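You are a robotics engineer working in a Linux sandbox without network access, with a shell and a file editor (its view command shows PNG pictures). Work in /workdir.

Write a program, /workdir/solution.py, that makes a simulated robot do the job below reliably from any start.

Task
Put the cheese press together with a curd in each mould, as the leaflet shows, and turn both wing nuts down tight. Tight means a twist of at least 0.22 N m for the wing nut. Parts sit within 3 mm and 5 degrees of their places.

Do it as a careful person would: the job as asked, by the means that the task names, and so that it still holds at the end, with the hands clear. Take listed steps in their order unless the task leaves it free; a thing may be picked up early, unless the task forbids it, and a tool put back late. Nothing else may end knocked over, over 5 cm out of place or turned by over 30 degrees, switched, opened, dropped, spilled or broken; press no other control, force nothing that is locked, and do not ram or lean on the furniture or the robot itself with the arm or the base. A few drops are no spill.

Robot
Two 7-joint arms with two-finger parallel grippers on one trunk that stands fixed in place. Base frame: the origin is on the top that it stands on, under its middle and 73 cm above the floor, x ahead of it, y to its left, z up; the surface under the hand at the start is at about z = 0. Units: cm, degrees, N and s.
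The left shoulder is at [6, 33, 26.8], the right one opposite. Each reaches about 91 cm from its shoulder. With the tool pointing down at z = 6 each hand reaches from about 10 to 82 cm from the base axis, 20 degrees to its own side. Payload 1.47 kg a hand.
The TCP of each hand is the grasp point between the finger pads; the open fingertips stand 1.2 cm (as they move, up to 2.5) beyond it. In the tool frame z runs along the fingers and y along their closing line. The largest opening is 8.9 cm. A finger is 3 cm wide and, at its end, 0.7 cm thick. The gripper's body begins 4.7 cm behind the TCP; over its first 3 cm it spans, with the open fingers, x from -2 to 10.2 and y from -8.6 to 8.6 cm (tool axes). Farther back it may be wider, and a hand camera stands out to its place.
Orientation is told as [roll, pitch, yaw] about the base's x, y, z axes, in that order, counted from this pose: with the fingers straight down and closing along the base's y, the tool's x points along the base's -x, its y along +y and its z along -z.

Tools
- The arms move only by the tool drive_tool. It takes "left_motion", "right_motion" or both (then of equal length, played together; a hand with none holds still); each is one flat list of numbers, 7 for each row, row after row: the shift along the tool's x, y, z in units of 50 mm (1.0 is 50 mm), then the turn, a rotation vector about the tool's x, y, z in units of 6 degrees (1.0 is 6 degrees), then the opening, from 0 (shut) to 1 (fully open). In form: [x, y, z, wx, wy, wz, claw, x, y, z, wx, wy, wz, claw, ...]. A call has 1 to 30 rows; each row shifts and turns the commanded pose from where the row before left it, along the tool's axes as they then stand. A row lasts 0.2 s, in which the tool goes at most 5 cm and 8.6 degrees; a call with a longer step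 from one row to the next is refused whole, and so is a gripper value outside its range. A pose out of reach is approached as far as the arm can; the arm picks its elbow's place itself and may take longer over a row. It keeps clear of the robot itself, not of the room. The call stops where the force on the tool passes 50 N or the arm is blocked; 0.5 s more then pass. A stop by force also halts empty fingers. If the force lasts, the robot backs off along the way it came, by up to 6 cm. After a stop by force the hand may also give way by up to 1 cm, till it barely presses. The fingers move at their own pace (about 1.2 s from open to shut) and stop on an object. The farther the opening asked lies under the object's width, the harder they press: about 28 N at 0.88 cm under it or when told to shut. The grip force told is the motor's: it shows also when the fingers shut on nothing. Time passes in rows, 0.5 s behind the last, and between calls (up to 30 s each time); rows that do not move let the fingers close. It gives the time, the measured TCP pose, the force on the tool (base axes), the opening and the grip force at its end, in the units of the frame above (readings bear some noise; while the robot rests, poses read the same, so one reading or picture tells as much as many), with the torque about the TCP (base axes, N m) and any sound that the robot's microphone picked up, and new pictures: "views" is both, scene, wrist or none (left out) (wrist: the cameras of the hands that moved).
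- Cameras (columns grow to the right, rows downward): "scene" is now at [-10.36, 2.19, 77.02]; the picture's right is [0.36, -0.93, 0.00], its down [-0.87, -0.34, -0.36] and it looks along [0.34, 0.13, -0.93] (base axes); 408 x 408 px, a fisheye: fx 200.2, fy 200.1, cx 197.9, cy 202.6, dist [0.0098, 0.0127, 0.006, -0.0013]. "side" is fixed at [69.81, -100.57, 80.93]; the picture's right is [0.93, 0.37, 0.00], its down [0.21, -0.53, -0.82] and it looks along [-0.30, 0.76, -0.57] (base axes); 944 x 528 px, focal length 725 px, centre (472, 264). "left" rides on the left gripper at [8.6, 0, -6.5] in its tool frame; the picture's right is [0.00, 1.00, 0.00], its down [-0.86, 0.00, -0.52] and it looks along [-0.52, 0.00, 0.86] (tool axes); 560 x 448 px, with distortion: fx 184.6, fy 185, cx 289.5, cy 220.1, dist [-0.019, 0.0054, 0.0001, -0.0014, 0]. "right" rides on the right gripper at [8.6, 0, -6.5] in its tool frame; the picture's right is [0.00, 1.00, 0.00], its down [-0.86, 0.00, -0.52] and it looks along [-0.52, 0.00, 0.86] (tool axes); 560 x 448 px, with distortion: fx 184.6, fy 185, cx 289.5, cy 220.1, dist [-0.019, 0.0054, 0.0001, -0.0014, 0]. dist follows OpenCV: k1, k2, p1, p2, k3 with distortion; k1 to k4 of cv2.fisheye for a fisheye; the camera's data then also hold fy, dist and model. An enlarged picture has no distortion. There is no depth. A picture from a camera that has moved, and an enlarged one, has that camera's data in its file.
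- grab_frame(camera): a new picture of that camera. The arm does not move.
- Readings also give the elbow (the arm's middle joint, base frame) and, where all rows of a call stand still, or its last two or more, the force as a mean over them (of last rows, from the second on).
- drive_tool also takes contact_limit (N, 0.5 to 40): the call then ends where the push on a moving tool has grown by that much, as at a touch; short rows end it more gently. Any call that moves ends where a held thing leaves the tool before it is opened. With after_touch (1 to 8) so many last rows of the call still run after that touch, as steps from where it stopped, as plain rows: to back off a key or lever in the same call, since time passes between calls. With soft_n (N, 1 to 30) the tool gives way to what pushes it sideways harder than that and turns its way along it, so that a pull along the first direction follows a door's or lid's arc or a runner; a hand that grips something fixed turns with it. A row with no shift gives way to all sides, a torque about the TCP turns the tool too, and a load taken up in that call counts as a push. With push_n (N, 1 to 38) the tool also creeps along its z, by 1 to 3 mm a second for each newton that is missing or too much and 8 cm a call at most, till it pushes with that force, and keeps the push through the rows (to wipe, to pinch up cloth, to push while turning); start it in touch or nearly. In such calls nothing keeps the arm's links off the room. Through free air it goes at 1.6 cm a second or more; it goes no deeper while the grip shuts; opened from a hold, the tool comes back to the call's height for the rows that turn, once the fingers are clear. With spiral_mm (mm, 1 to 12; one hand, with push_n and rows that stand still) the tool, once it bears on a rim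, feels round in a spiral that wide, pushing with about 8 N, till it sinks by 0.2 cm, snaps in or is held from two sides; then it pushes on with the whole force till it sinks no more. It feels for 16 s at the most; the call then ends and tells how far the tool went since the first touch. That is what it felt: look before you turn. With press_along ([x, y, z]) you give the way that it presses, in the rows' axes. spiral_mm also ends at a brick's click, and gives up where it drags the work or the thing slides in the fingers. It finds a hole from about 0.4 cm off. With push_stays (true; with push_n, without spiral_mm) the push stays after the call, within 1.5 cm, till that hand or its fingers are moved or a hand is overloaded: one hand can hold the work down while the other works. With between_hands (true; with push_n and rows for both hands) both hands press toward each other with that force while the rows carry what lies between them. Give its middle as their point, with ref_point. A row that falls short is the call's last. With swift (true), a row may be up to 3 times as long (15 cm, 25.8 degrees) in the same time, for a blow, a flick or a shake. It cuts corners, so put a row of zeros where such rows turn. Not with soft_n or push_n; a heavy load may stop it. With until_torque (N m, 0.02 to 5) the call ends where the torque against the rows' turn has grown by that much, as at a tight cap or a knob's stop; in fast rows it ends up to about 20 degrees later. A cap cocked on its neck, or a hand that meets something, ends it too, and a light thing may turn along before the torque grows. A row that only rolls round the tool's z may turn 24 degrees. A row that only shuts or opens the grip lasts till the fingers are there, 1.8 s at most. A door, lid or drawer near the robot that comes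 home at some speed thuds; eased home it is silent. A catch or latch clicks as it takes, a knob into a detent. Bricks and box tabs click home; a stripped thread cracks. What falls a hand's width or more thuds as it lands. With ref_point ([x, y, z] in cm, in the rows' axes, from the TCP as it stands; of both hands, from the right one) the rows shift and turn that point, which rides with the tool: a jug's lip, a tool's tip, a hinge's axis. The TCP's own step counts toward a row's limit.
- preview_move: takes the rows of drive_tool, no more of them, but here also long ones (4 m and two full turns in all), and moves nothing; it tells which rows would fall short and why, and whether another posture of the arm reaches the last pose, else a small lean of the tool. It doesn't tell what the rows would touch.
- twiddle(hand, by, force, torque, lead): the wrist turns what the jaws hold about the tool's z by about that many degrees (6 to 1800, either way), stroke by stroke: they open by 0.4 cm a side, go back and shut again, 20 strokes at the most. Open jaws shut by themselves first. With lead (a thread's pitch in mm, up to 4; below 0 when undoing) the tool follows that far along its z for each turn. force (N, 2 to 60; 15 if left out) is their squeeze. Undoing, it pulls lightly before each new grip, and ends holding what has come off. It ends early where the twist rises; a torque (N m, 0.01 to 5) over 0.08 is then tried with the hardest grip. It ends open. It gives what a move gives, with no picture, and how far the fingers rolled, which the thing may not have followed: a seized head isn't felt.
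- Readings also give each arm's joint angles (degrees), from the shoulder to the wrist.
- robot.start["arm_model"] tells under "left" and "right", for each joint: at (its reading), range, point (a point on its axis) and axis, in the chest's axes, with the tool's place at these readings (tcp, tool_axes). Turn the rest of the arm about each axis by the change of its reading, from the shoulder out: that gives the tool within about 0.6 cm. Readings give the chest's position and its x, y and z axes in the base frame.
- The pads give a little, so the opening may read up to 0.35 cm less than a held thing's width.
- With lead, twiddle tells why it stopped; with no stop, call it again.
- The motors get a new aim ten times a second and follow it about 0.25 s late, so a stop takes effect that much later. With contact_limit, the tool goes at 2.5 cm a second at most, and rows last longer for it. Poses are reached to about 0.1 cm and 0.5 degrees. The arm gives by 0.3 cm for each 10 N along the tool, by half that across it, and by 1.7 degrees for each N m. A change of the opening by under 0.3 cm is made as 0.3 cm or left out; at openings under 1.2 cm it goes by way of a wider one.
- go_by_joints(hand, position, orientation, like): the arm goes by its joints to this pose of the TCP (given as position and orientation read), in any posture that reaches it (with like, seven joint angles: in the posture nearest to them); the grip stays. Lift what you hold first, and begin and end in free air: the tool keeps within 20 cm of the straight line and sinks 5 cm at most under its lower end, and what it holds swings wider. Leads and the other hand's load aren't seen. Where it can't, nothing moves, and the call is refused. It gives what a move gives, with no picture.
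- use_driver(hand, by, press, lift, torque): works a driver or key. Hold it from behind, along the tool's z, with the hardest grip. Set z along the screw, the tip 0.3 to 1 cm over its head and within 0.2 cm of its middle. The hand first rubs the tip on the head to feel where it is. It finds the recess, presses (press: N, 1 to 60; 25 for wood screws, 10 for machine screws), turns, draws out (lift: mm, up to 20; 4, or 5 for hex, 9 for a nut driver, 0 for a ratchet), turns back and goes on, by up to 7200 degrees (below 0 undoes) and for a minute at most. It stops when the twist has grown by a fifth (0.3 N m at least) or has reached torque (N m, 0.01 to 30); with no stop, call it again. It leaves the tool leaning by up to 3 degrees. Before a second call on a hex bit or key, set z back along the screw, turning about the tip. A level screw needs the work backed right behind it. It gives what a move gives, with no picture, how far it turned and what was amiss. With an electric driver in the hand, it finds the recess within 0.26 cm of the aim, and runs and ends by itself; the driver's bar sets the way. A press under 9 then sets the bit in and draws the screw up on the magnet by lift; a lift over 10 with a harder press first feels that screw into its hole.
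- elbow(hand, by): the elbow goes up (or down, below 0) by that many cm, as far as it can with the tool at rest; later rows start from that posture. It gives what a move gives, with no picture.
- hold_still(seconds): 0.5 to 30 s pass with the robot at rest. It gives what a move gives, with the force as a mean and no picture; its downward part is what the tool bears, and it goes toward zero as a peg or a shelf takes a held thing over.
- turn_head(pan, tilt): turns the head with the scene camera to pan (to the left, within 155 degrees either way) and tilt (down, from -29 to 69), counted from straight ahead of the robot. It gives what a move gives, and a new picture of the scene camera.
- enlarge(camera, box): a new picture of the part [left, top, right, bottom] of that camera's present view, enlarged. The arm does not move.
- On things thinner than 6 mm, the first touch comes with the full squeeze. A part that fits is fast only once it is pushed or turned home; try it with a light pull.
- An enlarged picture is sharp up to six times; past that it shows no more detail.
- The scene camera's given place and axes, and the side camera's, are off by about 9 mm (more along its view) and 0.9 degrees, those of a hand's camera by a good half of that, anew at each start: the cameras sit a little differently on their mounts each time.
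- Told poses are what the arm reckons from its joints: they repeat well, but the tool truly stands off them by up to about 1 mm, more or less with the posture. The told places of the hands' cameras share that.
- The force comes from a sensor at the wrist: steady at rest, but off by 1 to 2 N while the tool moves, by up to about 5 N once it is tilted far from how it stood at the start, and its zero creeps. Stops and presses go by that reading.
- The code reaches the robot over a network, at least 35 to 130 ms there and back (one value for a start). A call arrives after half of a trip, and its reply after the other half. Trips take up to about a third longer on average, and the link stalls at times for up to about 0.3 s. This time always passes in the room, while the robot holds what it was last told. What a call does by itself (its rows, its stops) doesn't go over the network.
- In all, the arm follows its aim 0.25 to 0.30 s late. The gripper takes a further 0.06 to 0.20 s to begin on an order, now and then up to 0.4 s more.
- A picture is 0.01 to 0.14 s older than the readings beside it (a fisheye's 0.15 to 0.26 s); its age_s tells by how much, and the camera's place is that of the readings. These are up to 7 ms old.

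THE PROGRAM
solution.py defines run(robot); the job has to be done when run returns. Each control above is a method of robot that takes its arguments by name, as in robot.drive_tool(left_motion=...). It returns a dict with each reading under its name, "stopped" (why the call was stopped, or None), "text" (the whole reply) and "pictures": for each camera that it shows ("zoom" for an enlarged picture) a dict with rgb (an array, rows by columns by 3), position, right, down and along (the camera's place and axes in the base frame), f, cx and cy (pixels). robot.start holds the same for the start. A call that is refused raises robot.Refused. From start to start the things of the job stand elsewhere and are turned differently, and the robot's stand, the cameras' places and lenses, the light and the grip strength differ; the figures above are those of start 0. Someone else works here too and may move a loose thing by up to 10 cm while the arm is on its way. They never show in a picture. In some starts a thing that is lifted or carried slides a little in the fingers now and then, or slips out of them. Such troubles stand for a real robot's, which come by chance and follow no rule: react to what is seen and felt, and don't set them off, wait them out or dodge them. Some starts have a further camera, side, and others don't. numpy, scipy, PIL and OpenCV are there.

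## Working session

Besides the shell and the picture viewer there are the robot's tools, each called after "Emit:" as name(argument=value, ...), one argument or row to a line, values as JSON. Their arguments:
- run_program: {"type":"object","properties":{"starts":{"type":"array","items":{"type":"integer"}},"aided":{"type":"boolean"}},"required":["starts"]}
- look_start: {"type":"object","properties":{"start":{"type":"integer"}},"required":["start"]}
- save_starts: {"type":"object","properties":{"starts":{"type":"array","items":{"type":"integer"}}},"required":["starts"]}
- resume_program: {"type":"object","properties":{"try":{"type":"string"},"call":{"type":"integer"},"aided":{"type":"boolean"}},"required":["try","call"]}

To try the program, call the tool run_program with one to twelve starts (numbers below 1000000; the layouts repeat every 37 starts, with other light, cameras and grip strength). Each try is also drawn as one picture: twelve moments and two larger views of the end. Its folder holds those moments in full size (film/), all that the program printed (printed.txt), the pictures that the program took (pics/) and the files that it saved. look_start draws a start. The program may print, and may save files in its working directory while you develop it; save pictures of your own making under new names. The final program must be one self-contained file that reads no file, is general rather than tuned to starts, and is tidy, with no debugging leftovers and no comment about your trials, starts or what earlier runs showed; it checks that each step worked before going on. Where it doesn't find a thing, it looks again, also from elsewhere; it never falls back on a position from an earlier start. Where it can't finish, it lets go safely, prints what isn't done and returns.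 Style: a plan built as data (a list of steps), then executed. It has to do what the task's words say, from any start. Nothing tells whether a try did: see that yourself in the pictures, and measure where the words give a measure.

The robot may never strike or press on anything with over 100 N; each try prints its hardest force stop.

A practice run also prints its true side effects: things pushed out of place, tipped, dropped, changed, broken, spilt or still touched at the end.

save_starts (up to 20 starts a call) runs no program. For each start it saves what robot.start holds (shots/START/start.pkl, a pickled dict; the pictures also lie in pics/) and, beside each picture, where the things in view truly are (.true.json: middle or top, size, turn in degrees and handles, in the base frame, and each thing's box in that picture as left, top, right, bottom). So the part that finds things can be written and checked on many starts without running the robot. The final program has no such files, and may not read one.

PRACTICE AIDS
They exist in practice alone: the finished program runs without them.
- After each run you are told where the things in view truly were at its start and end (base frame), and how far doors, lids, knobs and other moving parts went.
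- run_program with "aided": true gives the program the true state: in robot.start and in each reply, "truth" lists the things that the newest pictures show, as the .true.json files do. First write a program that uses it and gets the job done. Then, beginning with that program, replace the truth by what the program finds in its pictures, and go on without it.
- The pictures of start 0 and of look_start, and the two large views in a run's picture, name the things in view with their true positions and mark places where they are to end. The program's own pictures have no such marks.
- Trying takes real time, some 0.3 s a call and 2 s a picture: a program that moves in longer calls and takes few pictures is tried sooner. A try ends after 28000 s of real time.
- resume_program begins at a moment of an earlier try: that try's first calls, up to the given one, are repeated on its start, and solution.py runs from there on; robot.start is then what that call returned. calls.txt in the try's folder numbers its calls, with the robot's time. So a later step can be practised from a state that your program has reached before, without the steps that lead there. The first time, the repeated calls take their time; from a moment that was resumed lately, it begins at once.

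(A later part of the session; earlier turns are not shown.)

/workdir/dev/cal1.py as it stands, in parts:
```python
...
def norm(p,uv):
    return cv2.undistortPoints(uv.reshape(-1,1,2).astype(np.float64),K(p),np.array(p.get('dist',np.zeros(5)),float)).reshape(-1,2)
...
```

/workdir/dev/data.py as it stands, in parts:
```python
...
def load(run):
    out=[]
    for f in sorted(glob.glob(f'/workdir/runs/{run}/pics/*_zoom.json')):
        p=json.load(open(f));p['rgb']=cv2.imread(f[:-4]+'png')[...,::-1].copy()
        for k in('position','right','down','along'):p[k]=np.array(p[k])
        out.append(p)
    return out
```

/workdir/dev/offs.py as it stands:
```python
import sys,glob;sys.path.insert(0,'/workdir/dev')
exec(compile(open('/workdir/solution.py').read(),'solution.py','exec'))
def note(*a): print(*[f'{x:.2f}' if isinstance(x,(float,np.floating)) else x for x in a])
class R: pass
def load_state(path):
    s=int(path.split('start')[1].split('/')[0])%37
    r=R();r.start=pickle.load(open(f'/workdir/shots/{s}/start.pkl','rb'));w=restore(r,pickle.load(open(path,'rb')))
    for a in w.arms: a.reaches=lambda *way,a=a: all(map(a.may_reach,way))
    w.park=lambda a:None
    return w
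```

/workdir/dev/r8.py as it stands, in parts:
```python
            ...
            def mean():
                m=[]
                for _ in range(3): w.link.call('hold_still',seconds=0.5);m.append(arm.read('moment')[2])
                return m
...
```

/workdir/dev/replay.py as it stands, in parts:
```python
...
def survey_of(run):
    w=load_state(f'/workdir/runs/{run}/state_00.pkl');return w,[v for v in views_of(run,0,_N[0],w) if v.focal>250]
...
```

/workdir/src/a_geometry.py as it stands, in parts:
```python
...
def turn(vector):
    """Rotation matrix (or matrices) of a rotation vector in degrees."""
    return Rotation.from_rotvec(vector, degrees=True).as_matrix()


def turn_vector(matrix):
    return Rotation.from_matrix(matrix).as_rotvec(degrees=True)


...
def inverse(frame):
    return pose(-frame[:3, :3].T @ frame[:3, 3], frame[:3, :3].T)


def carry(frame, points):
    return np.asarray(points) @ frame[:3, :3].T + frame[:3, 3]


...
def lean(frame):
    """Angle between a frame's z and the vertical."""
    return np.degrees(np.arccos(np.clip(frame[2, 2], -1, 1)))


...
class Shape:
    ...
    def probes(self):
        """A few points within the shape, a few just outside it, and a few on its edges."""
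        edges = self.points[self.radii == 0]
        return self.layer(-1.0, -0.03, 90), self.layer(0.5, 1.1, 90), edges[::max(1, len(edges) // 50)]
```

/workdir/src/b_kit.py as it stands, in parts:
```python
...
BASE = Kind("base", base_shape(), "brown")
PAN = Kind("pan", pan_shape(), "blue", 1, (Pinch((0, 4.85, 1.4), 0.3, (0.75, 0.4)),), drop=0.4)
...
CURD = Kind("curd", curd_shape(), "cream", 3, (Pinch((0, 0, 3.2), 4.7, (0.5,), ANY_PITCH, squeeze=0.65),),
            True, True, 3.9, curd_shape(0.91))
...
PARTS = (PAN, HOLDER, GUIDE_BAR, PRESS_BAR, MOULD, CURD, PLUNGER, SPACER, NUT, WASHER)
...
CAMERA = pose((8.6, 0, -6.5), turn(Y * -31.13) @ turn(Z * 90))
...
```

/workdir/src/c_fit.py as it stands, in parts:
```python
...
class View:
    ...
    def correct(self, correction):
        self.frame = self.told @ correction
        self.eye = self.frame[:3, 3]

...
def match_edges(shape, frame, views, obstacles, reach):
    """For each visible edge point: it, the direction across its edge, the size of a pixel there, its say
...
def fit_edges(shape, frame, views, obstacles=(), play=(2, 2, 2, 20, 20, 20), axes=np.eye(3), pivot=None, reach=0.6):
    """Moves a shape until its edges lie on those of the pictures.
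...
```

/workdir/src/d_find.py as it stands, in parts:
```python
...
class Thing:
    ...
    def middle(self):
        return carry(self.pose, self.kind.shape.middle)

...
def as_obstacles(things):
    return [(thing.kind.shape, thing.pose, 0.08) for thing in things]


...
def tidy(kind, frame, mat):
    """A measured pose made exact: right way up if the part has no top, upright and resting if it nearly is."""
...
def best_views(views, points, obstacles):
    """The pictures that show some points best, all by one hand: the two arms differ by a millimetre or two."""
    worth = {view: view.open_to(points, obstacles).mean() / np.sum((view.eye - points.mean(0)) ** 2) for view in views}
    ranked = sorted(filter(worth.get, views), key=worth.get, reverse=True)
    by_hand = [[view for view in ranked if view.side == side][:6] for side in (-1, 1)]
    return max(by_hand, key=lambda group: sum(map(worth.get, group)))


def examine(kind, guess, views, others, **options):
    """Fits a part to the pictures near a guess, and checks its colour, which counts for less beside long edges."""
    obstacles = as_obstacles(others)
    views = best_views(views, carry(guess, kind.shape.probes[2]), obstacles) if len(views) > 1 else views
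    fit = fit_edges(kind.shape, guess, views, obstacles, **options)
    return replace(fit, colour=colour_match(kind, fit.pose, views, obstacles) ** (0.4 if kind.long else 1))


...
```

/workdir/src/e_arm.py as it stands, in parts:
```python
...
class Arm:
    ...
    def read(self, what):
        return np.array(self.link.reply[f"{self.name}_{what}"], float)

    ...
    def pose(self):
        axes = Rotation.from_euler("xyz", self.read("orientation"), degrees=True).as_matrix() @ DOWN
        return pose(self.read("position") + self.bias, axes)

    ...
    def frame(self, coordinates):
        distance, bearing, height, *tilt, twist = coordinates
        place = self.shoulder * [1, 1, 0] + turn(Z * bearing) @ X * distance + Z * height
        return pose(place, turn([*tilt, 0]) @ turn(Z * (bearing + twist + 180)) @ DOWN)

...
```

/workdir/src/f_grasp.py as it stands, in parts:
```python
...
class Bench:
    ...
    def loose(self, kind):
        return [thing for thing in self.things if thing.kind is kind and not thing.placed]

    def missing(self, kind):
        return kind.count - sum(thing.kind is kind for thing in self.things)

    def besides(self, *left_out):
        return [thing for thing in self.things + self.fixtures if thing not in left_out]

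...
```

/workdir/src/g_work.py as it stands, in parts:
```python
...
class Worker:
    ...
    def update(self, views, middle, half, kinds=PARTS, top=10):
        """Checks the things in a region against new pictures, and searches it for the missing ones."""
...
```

```bash
cd /workdir; cat > dev/reg.py <<'EOF'
exec(open('/workdir/dev/replay.py').read())
def note(*a): pass
LOG=[]
def DEBUG(kind,rated,g): pass
for run in sys.argv[1:]:
    t=time.time();w,V=survey_of(run);b=w.bench;old=[x for x in b.things if x.kind is not BASE]
    b.things=[w.built['base']];w.update(V,b.mat.pose[:3,3]-4*X,(30,57))
    new=[x for x in b.things if x.kind is not BASE];out=[]
    for x in new:
        m=[o for o in old if o.kind is x.kind and np.linalg.norm(o.middle-x.middle)<0.4 and abs(lean(o.pose)-lean(x.pose))<10]
        if not m: out.append(('NEW',x.kind.name,x.middle.round(1).tolist(),round(lean(x.pose))))
        else: old.remove(m[0])
    tr=sorted((round(examine(x.kind,x.pose,V,b.besides(x),reach=0.4).trust,2),x.kind.name) for x in new)[:3]
    print(run,len(V),len(new),out,[('LOST',o.kind.name,o.middle.round(1).tolist(),round(lean(o.pose))) for o in old],tr,round(time.time()-t),flush=True)
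EOF
export OMP_NUM_THREADS=1 OPENBLAS_NUM_THREADS=1; (timeout 560 python3 dev/reg.py 034_start11 034_start12 034_start13 034_start14 034_start16 034_start17 032_start20 032_start3 > /tmp/r1.txt 2>&1 &  timeout 560 python3 dev/reg.py 034_start27 034_start29 034_start4 034_start5 034_start6 034_start9 032_start30 032_start8 > /tmp/r2.txt 2>&1; wait); cat /tmp/r1.txt /tmp/r2.txt
```

```text
034_start11 18 19 [] [] [(np.float64(0.72), 'wing nut'), (np.float64(0.74), 'plunger'), (np.float64(0.79), 'washer')] 18
034_start12 18 19 [] [] [(np.float64(0.74), 'pan'), (np.float64(0.75), 'wing nut'), (np.float64(0.78), 'plunger')] 16
034_start13 18 19 [] [] [(np.float64(0.7), 'wing nut'), (np.float64(0.78), 'washer'), (np.float64(0.79), 'plunger')] 20
034_start14 18 19 [] [] [(np.float64(0.67), 'wing nut'), (np.float64(0.71), 'wing nut'), (np.float64(0.72), 'curd')] 16
034_start16 18 19 [] [] [(np.float64(0.68), 'plunger'), (np.float64(0.81), 'curd'), (np.float64(0.81), 'washer')] 17
034_start17 18 19 [] [] [(np.float64(0.57), 'pan'), (np.float64(0.69), 'spacer'), (np.float64(0.69), 'spacer')] 19
032_start20 0 0 [] [('LOST', 'pan', [21.1, 39.5, 2.0], 0), ('LOST', 'mould holder', [33.9, 39.5, 2.7], 0), ('LOST', 'guide bar', [18.5, 8.8, 1.7], 0), ('LOST', 'press bar', [42.5, 8.9, 1.9], 0), ('LOST', 'mould', [20.6, -35.5, 4.0], 20), ('LOST', 'mould', [8.8, -20.2, 3.2], 0), ('LOST', 'mould', [12.0, -0.0, 3.2], 0), ('LOST', 'curd', [29.0, -23.5, 3.1], 0), ('LOST', 'curd', [28.2, -13.1, 3.1], 0), ('LOST', 'curd', [46.9, -13.7, 3.1], 0), ('LOST', 'plunger', [36.5, -21.6, 4.6], 0), ('LOST', 'plunger', [36.5, -13.1, 4.6], 0), ('LOST', 'plunger', [36.6, -34.0, 4.6], 0), ('LOST', 'spacer', [43.1, 30.5, 5.0], 0), ('LOST', 'spacer', [41.7, 37.6, 5.0], 0), ('LOST', 'wing nut', [42.2, -22.5, 1.9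], 89), ('LOST', 'wing nut', [46.6, -30.9, 1.9], 90), ('LOST', 'washer', [43.1, 48.0, 2.0], 0), ('LOST', 'washer', [43.1, 42.5, 2.1], 0)] [] 0
032_start3 0 0 [] [('LOST', 'pan', [24.7, 38.0, 2.0], 0), ('LOST', 'mould holder', [38.9, 34.6, 2.7], 0), ('LOST', 'guide bar', [20.5, 6.9, 1.7], 0), ('LOST', 'press bar', [47.6, 3.8, 1.9], 0), ('LOST', 'mould', [17.2, -17.2, 3.2], 0), ('LOST', 'mould', [17.1, -26.6, 3.8], 11), ('LOST', 'mould', [29.8, -39.1, 4.2], 0), ('LOST', 'curd', [32.6, -28.6, 3.1], 0), ('LOST', 'curd', [33.3, -18.2, 3.1], 0), ('LOST', 'curd', [49.6, -38.4, 3.1], 0), ('LOST', 'plunger', [41.6, -26.7, 4.6], 0), ('LOST', 'plunger', [41.6, -18.2, 4.6], 0), ('LOST', 'plunger', [41.5, -35.2, 4.6], 0), ('LOST', 'spacer', [48.2, 25.6, 5.0], 0), ('LOST', 'spacer', [48.1, 31.1, 5.0], 0), ('LOST', 'wing nut', [48.8, -31.2, 2.1], 0), ('LOST', 'wing nut', [48.5, -17.6, 1.9], 90), ('LOST', 'washer', [48.1, 43.1, 2.1], 0), ('LOST', 'washer', [48.1, 37.6, 2.1], 0)] [] 0
034_start27 18 19 [] [] [(np.float64(0.75), 'wing nut'), (np.float64(0.77), 'washer'), (np.float64(0.78), 'pan')] 15
034_start29 18 19 [] [] [(np.float64(0.58), 'wing nut'), (np.float64(0.66), 'curd'), (np.float64(0.69), 'mould')] 16
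034_start4 18 19 [] [] [(np.float64(0.68), 'pan'), (np.float64(0.7), 'plunger'), (np.float64(0.7), 'spacer')] 16
034_start5 18 19 [] [] [(np.float64(0.74), 'washer'), (np.float64(0.75), 'pan'), (np.float64(0.78), 'plunger')] 16
034_start6 18 18 [] [] [(np.float64(0.57), 'mould'), (np.float64(0.6), 'curd'), (np.float64(0.6), 'mould')] 20
034_start9 18 19 [] [] [(np.float64(0.69), 'wing nut'), (np.float64(0.73), 'pan'), (np.float64(0.77), 'plunger')] 19
032_start30 0 0 [] [('LOST', 'pan', [26.1, 24.6, 2.0], 0), ('LOST', 'mould holder', [38.8, 24.5, 2.7], 0), ('LOST', 'guide bar', [15.6, 3.2, 0.7], 0), ('LOST', 'press bar', [47.5, -6.0, 1.9], 0), ('LOST', 'mould', [22.0, -24.5, 4.2], 0), ('LOST', 'mould', [21.6, -37.0, 4.3], 0), ('LOST', 'mould', [24.5, -45.2, 4.2], 0), ('LOST', 'curd', [33.3, -28.2, 3.1], 0), ('LOST', 'curd', [33.3, -36.7, 3.1], 0), ('LOST', 'curd', [37.3, -47.0, 3.1], 0), ('LOST', 'plunger', [41.6, -28.2, 4.6], 0), ('LOST', 'plunger', [42.5, -39.1, 4.6], 0), ('LOST', 'plunger', [54.1, -48.0, 4.2], 19), ('LOST', 'spacer', [49.4, 15.6, 5.0], 0), ('LOST', 'spacer', [47.9, 42.0, 1.1], 89), ('LOST', 'wing nut', [48.3, -34.0, 1.9], 88), ('LOST', 'wing nut', [44.6, -45.2, 1.9], 88), ('LOST', 'washer', [48.0, 27.5, 2.0], 0), ('LOST', 'washer', [48.0, 33.0, 2.0], 0)] [] 0
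032_start8 0 0 [] [('LOST', 'pan', [25.9, 34.5, 2.0], 0), ('LOST', 'mould holder', [38.7, 34.4, 2.7], 0), ('LOST', 'guide bar', [23.4, 3.9, 1.7], 0), ('LOST', 'press bar', [47.5, 4.2, 1.9], 0), ('LOST', 'mould', [15.6, -6.5, 3.2], 0), ('LOST', 'mould', [20.7, -27.0, 4.2], 0), ('LOST', 'mould', [18.0, -34.8, 3.9], 15), ('LOST', 'curd', [33.1, -17.9, 3.1], 0), ('LOST', 'curd', [32.6, -25.0, 3.1], 0), ('LOST', 'curd', [27.8, -36.4, 3.1], 0), ('LOST', 'plunger', [41.3, -17.9, 4.6], 0), ('LOST', 'plunger', [41.4, -26.4, 4.6], 0), ('LOST', 'plunger', [44.5, -40.5, 4.3], 26), ('LOST', 'spacer', [47.8, 25.5, 5.0], 0), ('LOST', 'spacer', [47.6, 51.7, 1.2], 87), ('LOST', 'wing nut', [47.4, -22.6, 1.9], 89), ('LOST', 'wing nut', [42.7, -31.6, 1.9], 90), ('LOST', 'washer', [47.8, 37.4, 2.1], 0), ('LOST', 'washer', [47.8, 42.9, 2.1], 0)] [] 0
```

```bash
cd /workdir; cat src/c_fit.py; cat > /tmp/t6.py <<'EOF'
exec(open('/workdir/dev/replay.py').read())
for run in ['034_start6','034_start17','034_start29']:
    w,V=survey_of(run);b=w.bench
    print(run,[k.name for k in PARTS if b.missing(k)],[(x.kind.name,x.middle.round().tolist(),f'{f.support:.2f} {f.colour:.2f} {f.count}') for x in b.things for f in [examine(x.kind,x.pose,V,b.besides(x),reach=0.4)] if f.trust<0.72])
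EOF
python3 /tmp/t6.py; python3 -c "
import json,glob
for f in glob.glob('/workdir/shots/6/pics/*scene*.true.json')+glob.glob('/workdir/shots/6/*scene*.true.json'):
    d=json.load(open(f));d=d['things'] if isinstance(d,dict) else d
    print([(t['name'],t.get('centre')) for t in d])"
```

```text
# ---------------------------------------------------------------- pictures

TONE_SCALE = 1000


class View:
    """An undistorted picture, its camera, and the things known to stand in the way."""

    def __init__(self, picture, correction, side):
        left, _, right = np.linalg.svd(np.array([picture[k] for k in ("right", "down", "along")]).T)
        self.told = pose(picture["position"], left @ right)
        self.rgb, self.side = picture["rgb"], side
        self.focal, self.centre = picture["f"], np.array([picture["cx"], picture["cy"]]) - 0.5
        self.tone = np.uint16(TONE_SCALE * cv2.GaussianBlur(np.sqrt(np.float32(self.rgb) + 8), (0, 0), 0.7))
        self.tool, self.hand, self.shares = self.told @ inverse(CAMERA), [], None
        self.correct(correction)

    def correct(self, correction):
        self.frame = self.told @ correction
        self.eye = self.frame[:3, 3]

    def project(self, points):
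        local = (points - self.eye) @ self.frame[:3, :3]
        depth = np.maximum(local[..., 2], 1e-3)
        return local[..., :2] / depth[..., None] * self.focal + self.centre, depth

    def inside(self, pixels, margin=2):
        return ((pixels >= margin) & (pixels <= np.array(self.rgb.shape[1::-1]) - 1 - margin)).all(-1)

    def open_to(self, points, obstacles):
        """Which points are in the picture and hidden by none of the (shape, pose, growth) obstacles."""
        free = self.inside(self.project(points)[0])
        for shape, frame, grow in [*self.hand, *obstacles]:
            to_middle = carry(frame, shape.middle) - self.eye
            rays = unit(points - self.eye)
            near = free & (np.linalg.norm(np.cross(rays, to_middle), axis=1) < shape.reach + 0.5)
            if near.any():
                back = inverse(frame)
                free[near] = ~shape.hides(carry(back, points[near]), carry(back, self.eye), grow)
        return free

    def edges_across(self, pixels, normals, reach):
        """The three strongest edges within reach pixels of each point: offsets and strengths."""
        step = max(0.7, reach / 14)
        offsets = np.arange(-np.ceil(reach / step) - 2, np.ceil(reach / step) + 3) * step
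        line = pixels[:, None] + offsets[:, None] * normals[:, None]
        along = (normals[:, ::-1] * [1, -1])[:, None] * max(1.2, step)
        profile = sum(1.0 * cv2.remap(self.tone, np.float32(line + k * along), None, cv2.INTER_LINEAR,
                                      borderMode=cv2.BORDER_REPLICATE) for k in (-1, 0, 1)) / (3 * TONE_SCALE)
        slope = np.linalg.norm(profile[:, 2:] - profile[:, :-2], axis=2)
        before, peak, after = slope[:, :-2], slope[:, 1:-1], slope[:, 2:]
        strength = np.where((peak > before) & (peak >= after), peak, 0)
        place = offsets[2:-2] + step * (after - before) / np.maximum(2 * (2 * peak - before - after), 1e-6)
        best = np.argsort(-strength, axis=1)[:, :3]
        return np.take_along_axis(place, best, 1), np.take_along_axis(strength, best, 1)


def match_edges(shape, frame, views, obstacles, reach):
    """For each visible edge point: it, the direction across its edge, the size of a pixel there, its say
    (less where edges crowd in the picture), and the distances to the picture's edges nearby with their strengths."""
    found = []
    for view in views:
        points = carry(frame, shape.outline(carry(inverse(frame), view.eye)))
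        seen = view.open_to(points, [(shape, frame, -0.03), *obstacles])
        if seen.sum() < 4:
            continue
        points, tangents = points[seen], shape.tangents[seen] @ frame[:3, :3].T
        pixels, depth = view.project(points)
        normals = unit(view.project(points + 0.01 * tangents)[0] - pixels)[:, ::-1] * [1, -1]
        size = depth / view.focal
        across = np.c_[normals, -((pixels - view.centre) * normals).sum(1) / view.focal] @ view.frame[:3, :3].T
        offsets, strengths = view.edges_across(pixels, normals, max(2.5, reach / np.median(size)))
        apart = cdist(pixels, pixels, "sqeuclidean") * (size[:, None] / (0.4 * shape.step)) ** 2
        say = 1.1 / np.exp(-0.5 * np.minimum(apart, 30, dtype=np.float32)).sum(1)
        found.append((points, across, size, say, offsets * size[:, None], strengths))
    return [np.concatenate(column) for column in zip(*found)]


@dataclass
class Fit:
    pose: np.ndarray
    support: float          # the share of the visible edges that were found
    count: int              # the number of visible edge points
    colour: float = 1.0     # the share of the visible surface that has the right colour

    @property
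    def trust(self):
        return self.support * self.colour * min(1, self.count / 30)

    @property
    def close_trust(self):
        """The same from close by, where the hand's shadow dulls the colours."""
        return self.support * self.colour ** 0.4 * min(1, self.count / 20)


def fit_edges(shape, frame, views, obstacles=(), play=(2, 2, 2, 20, 20, 20), axes=np.eye(3), pivot=None, reach=0.6):
    """Moves a shape until its edges lie on those of the pictures.

    play is how far it is expected to shift (cm) and turn (degrees) along and about axes through its point pivot.
    """
    start, basis, pivot = frame, np.kron(np.eye(2), axes), shape.middle if pivot is None else pivot
    stiffness = basis @ np.diag(1 / np.r_[play[:3], np.radians(play[3:])] ** 2) @ basis.T
    support, count = 0.0, 0
    for width in [w for w in (2, 1.2, 0.8, 0.6, 0.4, 0.3) if w <= reach] + [0.2, 0.12]:
        matches = match_edges(shape, frame, views, obstacles, width)
        if not matches:
            return Fit(start, 0.0, 0)
        points, across, size, say, offsets, strengths = matches
        middle = carry(frame, pivot)
        slopes = np.c_[across, np.cross(points - middle, across)]
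        gone = np.r_[middle - carry(start, pivot), np.radians(turn_vector(frame[:3, :3] @ start[:3, :3].T))]
        trust = strengths ** 2 / (strengths ** 2 + 0.35 ** 2)
        step = np.zeros(6)
        for spread in np.linspace(0.6, 0.3, 6) * width:
            misses = offsets - (slopes @ step)[:, None]
            weights = trust * np.sqrt(strengths) * np.exp(-0.5 * (misses / np.hypot(spread, 0.5 * size)[:, None]) ** 2)
            weights = weights * (say / (weights.sum(1) + 0.3) / (0.06 ** 2 + (1.5 * size) ** 2))[:, None]
            step = np.linalg.solve(slopes.T * weights.sum(1) @ slopes + stiffness,
                                   slopes.T @ (weights * offsets).sum(1) - stiffness @ gone)
        frame = pose(middle + step[:3], turn(np.degrees(step[3:]))) @ pose(-middle) @ frame
        close = np.abs(offsets - (slopes @ step)[:, None]) < np.hypot(0.05, 0.8 * size)[:, None]
        support, count = np.average((trust * close).max(1), weights=say), round(say.sum())
    return Fit(frame, support, count)


def calibrate(views):
    """How a hand's camera truly sits on its mount, from the features that its pictures share."""
    sift, matcher = cv2.SIFT_create(900, contrastThreshold=0.008, enable_precise_upscale=True), cv2.BFMatcher()
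    features = []
    for view in views:
        keys, descriptors = sift.detectAndCompute(cv2.cvtColor(view.rgb, cv2.COLOR_RGB2GRAY), None)
        rays = np.c_[(np.array([key.pt for key in keys]) - view.centre) / view.focal, np.ones(len(keys))]
        above_hand = rays[:, 1] < 0.16
        features.append((unit(rays[above_hand]), descriptors[above_hand]))
    pairs = [(i, j, features[i][0][best.queryIdx], features[j][0][best.trainIdx])
             for i, j in itertools.combinations(range(len(views)), 2)
             for best, second in matcher.knnMatch(features[i][1], features[j][1], k=2)
             if best.distance < 0.75 * second.distance]
    if len(pairs) < 40:
        return np.eye(4)
    first, second, first_rays, second_rays = map(np.array, zip(*pairs))
    told = np.array([view.told for view in views])

    def misses(values, kept, spread):
        frames = told @ pose(values[:3], turn(values[3:]))
        baseline = frames[second, :3, 3] - frames[first, :3, 3]
        ray_a = np.einsum("nij,nj->ni", frames[first, :3, :3], first_rays)
        ray_b = np.einsum("nij,nj->ni", frames[second, :3, :3], second_rays)
        plane_a, plane_b = np.cross(baseline, ray_a), np.cross(baseline, ray_b)
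        pixels = (plane_a * ray_b).sum(1) / np.sqrt((plane_a ** 2 + plane_b ** 2).sum(1)) * views[0].focal
        return np.r_[pixels[kept] / spread, values / 0.6]

    values, everything = np.zeros(6), np.ones(len(pairs), bool)
    for limit in (10, 4, 2, 1.2):
        kept = np.abs(misses(values, everything, 1)[:-6]) < limit
        values = least_squares(misses, values, args=(kept, limit / 4), loss="cauchy").x
    return pose(values[:3], turn(values[3:]))
034_start6 ['wing nut'] [('mould', [26.0, -24.0, 4.0], '0.60 0.99 595'), ('mould', [16.0, -19.0, 3.0], '0.63 0.96 511'), ('mould', [22.0, -35.0, 4.0], '0.59 0.97 518'), ('curd', [33.0, -27.0, 3.0], '0.65 0.99 391'), ('curd', [33.0, -18.0, 3.0], '0.62 0.99 422'), ('curd', [32.0, -33.0, 3.0], '0.69 0.98 363'), ('plunger', [42.0, -18.0, 5.0], '0.73 0.98 421'), ('plunger', [40.0, -33.0, 5.0], '0.74 0.97 364'), ('plunger', [42.0, -27.0, 5.0], '0.65 0.97 427'), ('wing nut', [48.0, -17.0, 2.0], '0.68 0.98 550')]
034_start17 [] [('pan', [26.0, 35.0, 2.0], '0.59 0.96 1345'), ('spacer', [46.0, 30.0, 5.0], '0.70 0.99 300'), ('spacer', [51.0, 26.0, 5.0], '0.73 0.99 312'), ('wing nut', [56.0, -29.0, 1.0], '0.71 0.94 525'), ('washer', [48.0, 43.0, 2.0], '0.73 0.98 334')]
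034_start29 [] [('guide bar', [14.0, 6.0, 1.0], '0.73 0.96 1173'), ('mould', [25.0, -18.0, 4.0], '0.71 0.99 611'), ('mould', [17.0, -23.0, 3.0], '0.70 0.99 567'), ('mould', [31.0, -38.0, 4.0], '0.72 0.99 551'), ('curd', [34.0, -26.0, 3.0], '0.71 0.98 440'), ('curd', [26.0, -29.0, 3.0], '0.74 0.96 444'), ('curd', [53.0, -37.0, 3.0], '0.69 0.92 383'), ('plunger', [42.0, -26.0, 5.0], '0.71 0.99 420'), ('wing nut', [47.0, -17.0, 2.0], '0.71 0.99 543'), ('wing nut', [52.0, -23.0, 2.0], '0.62 0.94 543')]
[('blue whey pan', [26.0, 34.5, 2.0]), ('mould holder', [38.8, 34.5, 2.7]), ('cheese mould', [15.7, -19.3, 3.3]), ('curd round', [33.2, -18.0, 3.1]), ('wooden plunger', [41.5, -18.0, 4.6]), ('cheese mould', [26.1, -23.5, 4.3]), ('curd round', [33.2, -26.5, 3.1]), ('wooden plunger', [41.5, -26.5, 4.6]), ('cheese mould', [22.1, -35.1, 4.3]), ('curd round', [31.7, -33.2, 3.1]), ('wooden plunger', [39.9, -33.2, 4.6]), ('pale guide bar', [19.5, 2.8, 1.5]), ('dark press bar', [47.4, 6.7, 1.9]), ('red spacer', [50.4, 30.2, 5.0]), ('thick washer', [48.0, 43.0, 2.1]), ('red spacer', [48.0, 25.5, 5.0])]
```

```bash
cd /workdir; cat > /tmp/t6.py <<'EOF'
exec(open('/workdir/dev/replay.py').read())
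for run,kind in [('034_start6',CURD),('034_start17',PAN),('034_start12',CURD)]:
    w,V=survey_of(run);b=w.bench
    x=b.loose(kind)[0];obs=as_obstacles(b.besides(x))
    print(run,[ (a.correction[:3,3].round(2),turn_vector(a.correction[:3,:3]).round(2)) for a in w.arms])
    for v in best_views(V,carry(x.pose,kind.shape.probes[2]),obs):
        f=fit_edges(kind.shape,x.pose,[v],obs,play=(.5,.5,.01,.01,.01,.5),reach=0.4)
        print(v.call,v.side,(f.pose-x.pose)[:3,3].round(2),round(f.support,2),f.count,round(v.focal),v.rgb.mean().round())
    cv2.imwrite(f'/tmp/v_{run}.jpg',v.rgb[...,::-1])
EOF
python3 /tmp/t6.py; python3 -c "
import cv2,numpy as np
cv2.imwrite('/tmp/m.jpg',np.hstack([cv2.resize(cv2.imread(f'/tmp/v_034_start{s}.jpg'),(640,512)) for s in (6,17)]))"
```

```text
034_start6 [(array([ 0.14, -0.33,  0.48]), array([-0.65, -0.2 ,  0.07])), (array([ 0.25, -1.02, -0.08]), array([-1.43,  0.26,  0.3 ]))]
52 -1 [-0.19  0.08  0.  ] 0.87 72 350 91.0
49 -1 [ 0.   -0.08  0.  ] 0.84 73 367 90.0
43 -1 [0.05 0.08 0.  ] 0.8 72 374 81.0
46 -1 [ 0.05 -0.    0.  ] 0.81 72 348 80.0
40 -1 [-0.12  0.09  0.  ] 0.87 59 449 86.0
64 -1 [-0.25  0.1  -0.  ] 0.93 43 317 80.0
034_start17 [(array([0.22, 0.34, 0.21]), array([-0.12,  0.31, -0.23])), (array([-0.38, -0.48, -0.44]), array([-0.24,  0.51,  0.44]))]
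22 1 [-0.05 -0.2  -0.  ] 0.65 250 366 73.0
10 1 [ 0.05  0.04 -0.  ] 0.8 251 384 62.0
19 1 [ 0.04 -0.08 -0.  ] 0.66 242 317 80.0
13 1 [-0.05  0.01 -0.  ] 0.71 239 364 72.0
16 1 [-0.09 -0.08 -0.  ] 0.65 218 382 67.0
31 1 [ 0.06 -0.32 -0.  ] 0.6 145 348 65.0
034_start12 [(array([-0.18,  0.5 ,  0.88]), array([ 0.46,  0.03, -0.53])), (array([ 0.22, -0.89,  1.27]), array([-0.11,  0.61, -0.07]))]
52 -1 [0.02 0.01 0.  ] 0.88 72 382 103.0
40 -1 [-0.01 -0.03  0.  ] 0.86 67 320 103.0
43 -1 [-0.03 -0.01  0.  ] 0.82 72 368 89.0
49 -1 [0.02 0.01 0.  ] 0.85 72 338 93.0
46 -1 [-0.03 -0.    0.  ] 0.89 71 377 103.0
58 -1 [-0.01 -0.02  0.  ] 0.89 77 308 77.0
```

View /tmp/m.jpg

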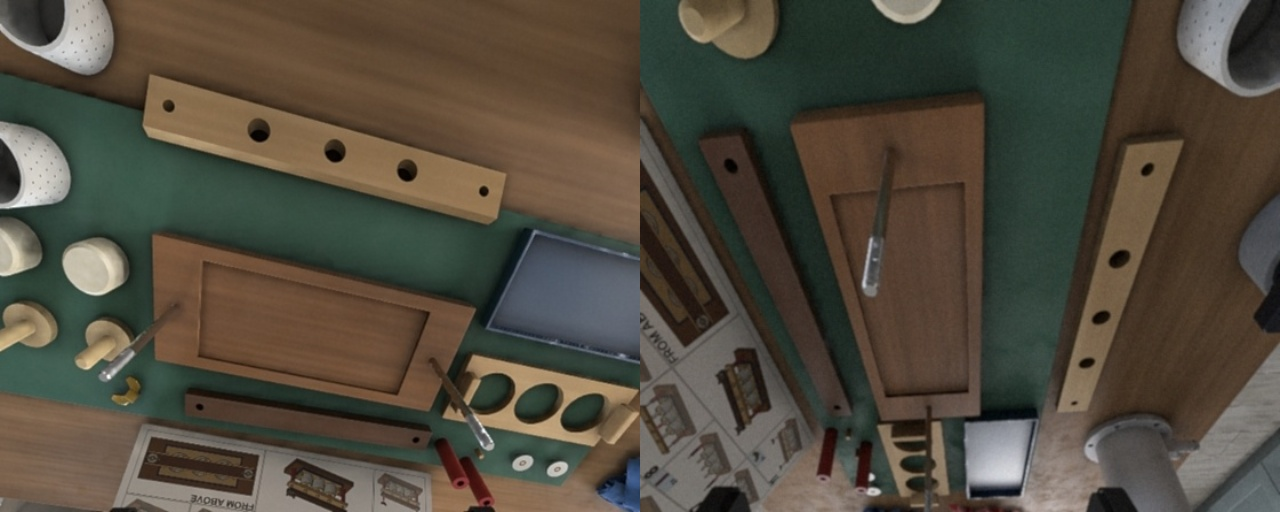

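```bash
cd /workdir; grep -h " level " runs/034_start{6,17,12,29}/out.txt; cat > /tmp/t7.py <<'EOF'
exec(open('/workdir/dev/replay.py').read())
def bundle(things, views, correction, everything):
    for width in (0.4, 0.3, 0.2, 0.12):
        normal, right = np.diag(1/np.r_[[0.6]*3, np.radians([0.6]*3)]**2), np.zeros(6)
        blocks=[]
        for thing in things:
            obstacles=as_obstacles([o for o in everything if o is not thing]);rows=[]
            for view in views:
                m=match_edges(thing.kind.shape,thing.pose,[view],obstacles,width)
                if not m: continue
                points,across,size,say,offsets,strengths=m
                trust=strengths**2/(strengths**2+.35**2)
                w=trust*np.sqrt(strengths)*np.exp(-.5*(offsets/np.hypot(.5*width,.5*size)[:,None])**2)
                w=w*(say/(w.sum(1)+.3)/(0.06**2+(1.5*size)**2))[:,None]
                A=view.frame[:3,:3]
                rows.append(np.c_[-across@A,-np.cross(points-view.eye,across)@A,across,np.cross(points-thing.middle,across),w.sum(1),(w*offsets).sum(1)])
            if not rows: continue
            rows=np.vstack(rows);J=rows[:,:12];N=J.T*rows[:,12]@J;r=J.T@rows[:,13]
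            flat=lean(thing.pose)<0.01
            N[6:,6:]+=np.diag(1/np.r_[1,1,0.01 if flat else 1,np.radians([.01,.01,5] if flat else [5,5,5])]**2)
            K=np.linalg.inv(N[6:,6:]);normal+=N[:6,:6]-N[:6,6:]@K@N[6:,:6];right+=r[:6]-N[:6,6:]@K@r[6:];blocks.append((thing,K,N[6:,:6],r[6:]))
        step=np.linalg.solve(normal,right)
        correction=correction@pose(step[:3],turn(np.degrees(step[3:])))
        for v in views: v.correct(correction)
        for thing,K,B,r in blocks:
            s=K@(r-B@step);m=thing.middle;thing.pose=pose(m+s[:3],turn(np.degrees(s[3:])))@pose(-m)@thing.pose
    return correction
if __name__=='__main__':
  for run in sys.argv[1:]:
    w,V=survey_of(run);b=w.bench
    for a in w.arms:
        own=[v for v in V if v.side==a.side];th=[Thing(x.kind,x.pose.copy()) for x in b.things];t=time.time()
        near=[x for x in th if (x.middle[1]-b.mat.pose[1,3])*a.side>-10]
        for x in near: x.pose=tidy(x.kind,examine(x.kind,x.pose,own,[o for o in th if o is not x],reach=.4).pose,b.mat)
        sup=lambda:np.mean([fit_edges(x.kind.shape,x.pose,own,as_obstacles([o for o in th if o is not x]),reach=.2).support for x in near])
        s0=sup();t=time.time();c=bundle(near,own,a.correction,th);t=time.time()-t;d=inverse(a.correction)@c
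        hub=carry(CAMERA@c@inverse(CAMERA@a.correction),np.array([[0,0,2.],[0,0,12]]))-[[0,0,2],[0,0,12]]
        print(run,a.name,f'{s0:.2f}->{sup():.2f}',d[:3,3].round(2),turn_vector(d[:3,:3]).round(2),'at tcp',hub.round(2).tolist(),round(t,1),flush=True)
EOF
export OMP_NUM_THREADS=1 OPENBLAS_NUM_THREADS=1; (timeout 560 python3 /tmp/t7.py 034_start{6,11,12,13,14,16} > /tmp/r1.txt 2>&1 &  timeout 560 python3 /tmp/t7.py 034_start{17,27,29,4,5,9} > /tmp/r2.txt 2>&1; wait); cat /tmp/r1.txt /tmp/r2.txt
```

```text
  79.8 #64 level left [35.51  4.09  1.05] [ 0.14 -0.31  0.44]
  79.8 #64 level right [35.56  3.9   0.63] [ 0.25 -1.21  0.24]
  84.9 #65 level left [35.42  4.05  1.12] [0.22 0.4  0.11]
  84.9 #65 level right [35.52  4.16  0.94] [-0.38 -0.51 -0.39]
  83.5 #64 level left [35.49  4.15  1.16] [-0.18  0.59  0.74]
  83.5 #64 level right [35.64  3.96  1.09] [ 0.22 -0.84  1.19]
  85.2 #65 level left [35.57  4.21  1.  ] [0.25 0.24 1.24]
  85.2 #65 level right [35.53  4.12  1.08] [ 0.07  0.68 -0.4 ]
034_start6 left 0.84->0.85 [-0.02  0.05 -0.1 ] [ 0.02  0.05 -0.02] at tcp [[0.01, -0.01, -0.11], [0.01, -0.0, -0.11]] 0.9
034_start6 right 0.63->0.75 [0.01 0.5  0.23] [ 0.71 -0.02 -0.13] at tcp [[-0.45, 0.01, 0.04], [-0.32, -0.0, 0.04]] 1.1
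034_start11 left 0.88->0.88 [-0.02 -0.02 -0.07] [-0.03  0.03  0.02] at tcp [[0.05, -0.02, -0.06], [0.04, -0.01, -0.06]] 1.0
034_start11 right 0.86->0.87 [ 0.03  0.02 -0.04] [ 0.02 -0.04  0.  ] at tcp [[0.01, 0.02, -0.05], [0.01, 0.02, -0.05]] 1.2
034_start12 left 0.84->0.85 [ 0.08 -0.06 -0.04] [-0.08 -0.1   0.03] at tcp [[0.07, 0.06, -0.01], [0.05, 0.04, -0.01]] 1.0
034_start12 right 0.85->0.85 [ 0.03 -0.02 -0.03] [-0.01 -0.01 -0.02] at tcp [[0.03, 0.03, -0.02], [0.03, 0.02, -0.02]] 1.1
034_start13 left 0.86->0.87 [ 0.1  -0.01 -0.07] [-0.02 -0.11 -0.09] at tcp [[0.04, 0.08, -0.06], [0.03, 0.06, -0.06]] 1.0
034_start13 right 0.84->0.85 [-0.09  0.02 -0.04] [-0.02  0.12 -0.01] at tcp [[0.0, -0.07, -0.05], [-0.0, -0.05, -0.05]] 1.2
034_start14 left 0.87->0.87 [ 0.12 -0.04 -0.04] [-0.03 -0.15 -0.01] at tcp [[0.05, 0.09, -0.02], [0.04, 0.07, -0.02]] 0.9
034_start14 right 0.78->0.79 [ 0.03 -0.06 -0.05] [-0.1  -0.04 -0.04] at tcp [[0.06, 0.02, -0.02], [0.05, 0.01, -0.02]] 1.2
034_start16 left 0.88->0.89 [ 0.04 -0.01 -0.07] [-0.05 -0.07  0.02] at tcp [[0.04, 0.03, -0.07], [0.03, 0.02, -0.07]] 1.0
034_start16 right 0.87->0.87 [ 0.02 -0.11 -0.03] [-0.15 -0.01 -0.04] at tcp [[0.09, 0.02, 0.0], [0.06, 0.02, 0.0]] 1.2
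034_start17 left 0.73->0.74 [ 0.12 -0.02 -0.12] [-0.03 -0.15 -0.08] at tcp [[0.07, 0.09, -0.1], [0.07, 0.06, -0.1]] 0.9
034_start17 right 0.84->0.85 [0.09 0.09 0.  ] [ 0.08 -0.12  0.01] at tcp [[-0.06, 0.06, -0.03], [-0.05, 0.04, -0.03]] 1.1
034_start27 left 0.84->0.85 [-0.06 -0.01 -0.1 ] [-0.04  0.07  0.02] at tcp [[0.05, -0.05, -0.09], [0.04, -0.03, -0.09]] 0.9
034_start27 right 0.84->0.84 [-0.08 -0.06  0.03] [-0.03  0.12 -0.03] at tcp [[0.03, -0.05, 0.05], [0.03, -0.04, 0.05]] 1.1
034_start29 left 0.84->0.88 [ 0.14 -0.16 -0.05] [-0.2  -0.22 -0.05] at tcp [[0.14, 0.1, 0.01], [0.11, 0.07, 0.01]] 0.9
034_start29 right 0.72->0.75 [ 0.05 -0.04 -0.14] [-0.11 -0.1   0.04] at tcp [[0.09, 0.03, -0.11], [0.07, 0.02, -0.11]] 1.1
034_start4 left 0.75->0.78 [-0.1   0.03 -0.09] [ 0.02  0.15 -0.02] at tcp [[0.02, -0.07, -0.09], [0.03, -0.05, -0.09]] 1.0
034_start4 right 0.83->0.84 [0.02 0.1  0.01] [ 0.13 -0.   -0.01] at tcp [[-0.07, 0.02, -0.02], [-0.04, 0.02, -0.02]] 1.1
034_start5 left 0.86->0.86 [ 0.01  0.01 -0.07] [ 0.01 -0.01  0.02] at tcp [[0.03, 0.0, -0.06], [0.03, 0.0, -0.06]] 0.9
034_start5 right 0.88->0.89 [-0.02 -0.02  0.06] [-0.    0.03 -0.03] at tcp [[-0.02, -0.01, 0.05], [-0.02, -0.01, 0.05]] 1.1
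034_start9 left 0.82->0.83 [-0.02  0.04 -0.03] [ 0.04  0.03 -0.01] at tcp [[-0.01, -0.01, -0.04], [-0.01, -0.01, -0.04]] 1.0
034_start9 right 0.86->0.87 [-0.09  0.03  0.02] [ 0.01  0.14 -0.02] at tcp [[-0.03, -0.06, 0.0], [-0.03, -0.04, 0.0]] 1.2
```

```bash
cd /workdir; cat > /tmp/t8.py <<'EOF'
src=open('/tmp/t7.py').read().replace("if __name__=='__main__':","if 0:");exec(src)
import inspect as I
code=open('/workdir/src/c_fit.py').read();code=code[code.index('def calibrate'):].replace("    return pose(values[:3], turn(values[3:]))","    return values,misses,pairs,kept");exec(code.replace('def calibrate','def cal2'))
for run,side in (('034_start6',-1),('034_start6',1),('034_start29',-1),('034_start12',-1)):
    w,V=survey_of(run);b=w.bench;a=w.arms[side<0];own=[v for v in V if v.side==side]
    values,misses,pairs,kept=cal2(own);print(run,side,len(pairs),kept.sum(),values, collections.Counter((p[0],p[1]) for p,k in zip(pairs,kept) if k).most_common(40))
    th=[Thing(x.kind,x.pose.copy()) for x in b.things];near=[x for x in th if (x.middle[1]-b.mat.pose[1,3])*a.side>-10];c=a.correction
    for k in range(4):
        c=bundle(near,own,c,th);vals=np.r_[c[:3,3],turn_vector(c[:3,:3])];m=np.abs(misses(vals,np.ones(len(pairs),bool),1)[:-6])
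        print('  ',vals,(m<1.2).sum(),(m<.5).sum(),np.median(m[m<3]).round(2))
    m=np.abs(misses(values,np.ones(len(pairs),bool),1)[:-6]);print('  sift',(m<1.2).sum(),(m<.5).sum(),np.median(m[m<3]).round(2))
EOF
python3 /tmp/t8.py
```

```text
034_start6 -1 1463 247 [ 0.25 -1.21  0.24 -1.43  0.26  0.3 ] [((5, 7), 63), ((1, 3), 21), ((7, 8), 19), ((5, 8), 15), ((6, 7), 15), ((6, 8), 15), ((5, 6), 13), ((0, 5), 8), ((1, 4), 7), ((0, 1), 6), ((1, 8), 6), ((3, 5), 6), ((0, 6), 5), ((1, 5), 5), ((3, 6), 5), ((4, 8), 5), ((0, 4), 4), ((0, 8), 4), ((1, 6), 4), ((2, 3), 4), ((2, 5), 3), ((0, 7), 2), ((3, 8), 2), ((4, 5), 2), ((4, 6), 2), ((0, 3), 1), ((1, 2), 1), ((1, 7), 1), ((2, 6), 1), ((2, 8), 1), ((4, 7), 1)]
   [ 0.3  -0.41  0.17 -0.58  0.19  0.09] 192 111 1.12
   [ 0.29 -0.36  0.2  -0.51  0.19  0.07] 185 106 1.13
   [ 0.29 -0.35  0.2  -0.49  0.19  0.07] 184 106 1.15
   [ 0.29 -0.34  0.2  -0.49  0.19  0.07] 185 106 1.16
  sift 241 128 0.74
034_start6 1 1394 293 [ 0.14 -0.31  0.44 -0.65 -0.2   0.07] [((5, 7), 43), ((1, 3), 36), ((0, 4), 24), ((0, 1), 23), ((3, 4), 20), ((2, 3), 15), ((4, 5), 12), ((1, 2), 10), ((1, 6), 10), ((0, 3), 9), ((3, 5), 9), ((4, 6), 8), ((3, 7), 7), ((6, 7), 7), ((1, 8), 6), ((4, 7), 6), ((0, 8), 5), ((1, 4), 5), ((2, 6), 5), ((6, 8), 5), ((1, 5), 4), ((5, 8), 4), ((0, 5), 3), ((0, 7), 3), ((5, 6), 3), ((0, 2), 2), ((0, 6), 2), ((2, 4), 2), ((7, 8), 2), ((2, 8), 1), ((3, 6), 1), ((3, 8), 1)]
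   [ 0.13 -0.28  0.38 -0.63 -0.15  0.05] 293 207 0.4
   [ 0.13 -0.27  0.37 -0.63 -0.15  0.04] 291 204 0.4
   [ 0.13 -0.26  0.36 -0.63 -0.15  0.04] 291 205 0.4
   [ 0.13 -0.26  0.36 -0.63 -0.15  0.04] 292 207 0.41
  sift 292 202 0.4
034_start29 -1 1477 401 [ 0.07  0.68 -0.4   0.12 -0.29 -0.18] [((0, 7), 62), ((6, 7), 39), ((5, 7), 31), ((5, 6), 27), ((1, 2), 21), ((1, 3), 19), ((6, 8), 19), ((0, 6), 16), ((0, 5), 15), ((1, 8), 13), ((7, 8), 13), ((1, 6), 11), ((2, 3), 9), ((3, 4), 9), ((3, 7), 9), ((3, 5), 8), ((0, 1), 7), ((0, 4), 7), ((1, 5), 7), ((0, 8), 6), ((3, 8), 6), ((5, 8), 6), ((0, 3), 5), ((2, 6), 5), ((4, 8), 5), ((1, 4), 4), ((2, 7), 4), ((3, 6), 4), ((1, 7), 3), ((4, 6), 3), ((2, 4), 2), ((2, 8), 2), ((0, 2), 1), ((2, 5), 1), ((4, 5), 1), ((4, 7), 1)]
   [ 0.12  0.6  -0.46  0.01 -0.39 -0.14] 404 303 0.34
   [ 0.12  0.61 -0.47  0.02 -0.4  -0.14] 405 300 0.35
   [ 0.12  0.6  -0.47  0.01 -0.4  -0.14] 404 299 0.35
   [ 0.12  0.61 -0.48  0.01 -0.4  -0.14] 404 302 0.35
  sift 400 303 0.31
034_start12 -1 1500 375 [ 0.22 -0.84  1.19 -0.11  0.61 -0.07] [((6, 7), 46), ((5, 6), 43), ((5, 7), 43), ((0, 7), 33), ((7, 8), 22), ((1, 3), 17), ((0, 8), 16), ((6, 8), 14), ((0, 1), 13), ((5, 8), 11), ((0, 5), 10), ((0, 6), 9), ((3, 4), 9), ((1, 2), 8), ((3, 6), 8), ((3, 7), 7), ((3, 8), 7), ((1, 8), 6), ((2, 5), 6), ((0, 3), 5), ((0, 4), 4), ((1, 5), 4), ((1, 7), 4), ((3, 5), 4), ((1, 4), 3), ((1, 6), 3), ((2, 3), 3), ((2, 6), 3), ((2, 8), 3), ((4, 8), 3), ((0, 2), 2), ((2, 7), 2), ((4, 5), 2), ((4, 7), 2)]
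   [ 0.25 -0.9   1.24 -0.12  0.59 -0.09] 373 289 0.29
   [ 0.25 -0.9   1.24 -0.11  0.59 -0.09] 373 288 0.29
   [ 0.25 -0.89  1.23 -0.11  0.59 -0.09] 373 288 0.29
   [ 0.26 -0.89  1.23 -0.11  0.59 -0.09] 374 288 0.28
  sift 374 294 0.25
```

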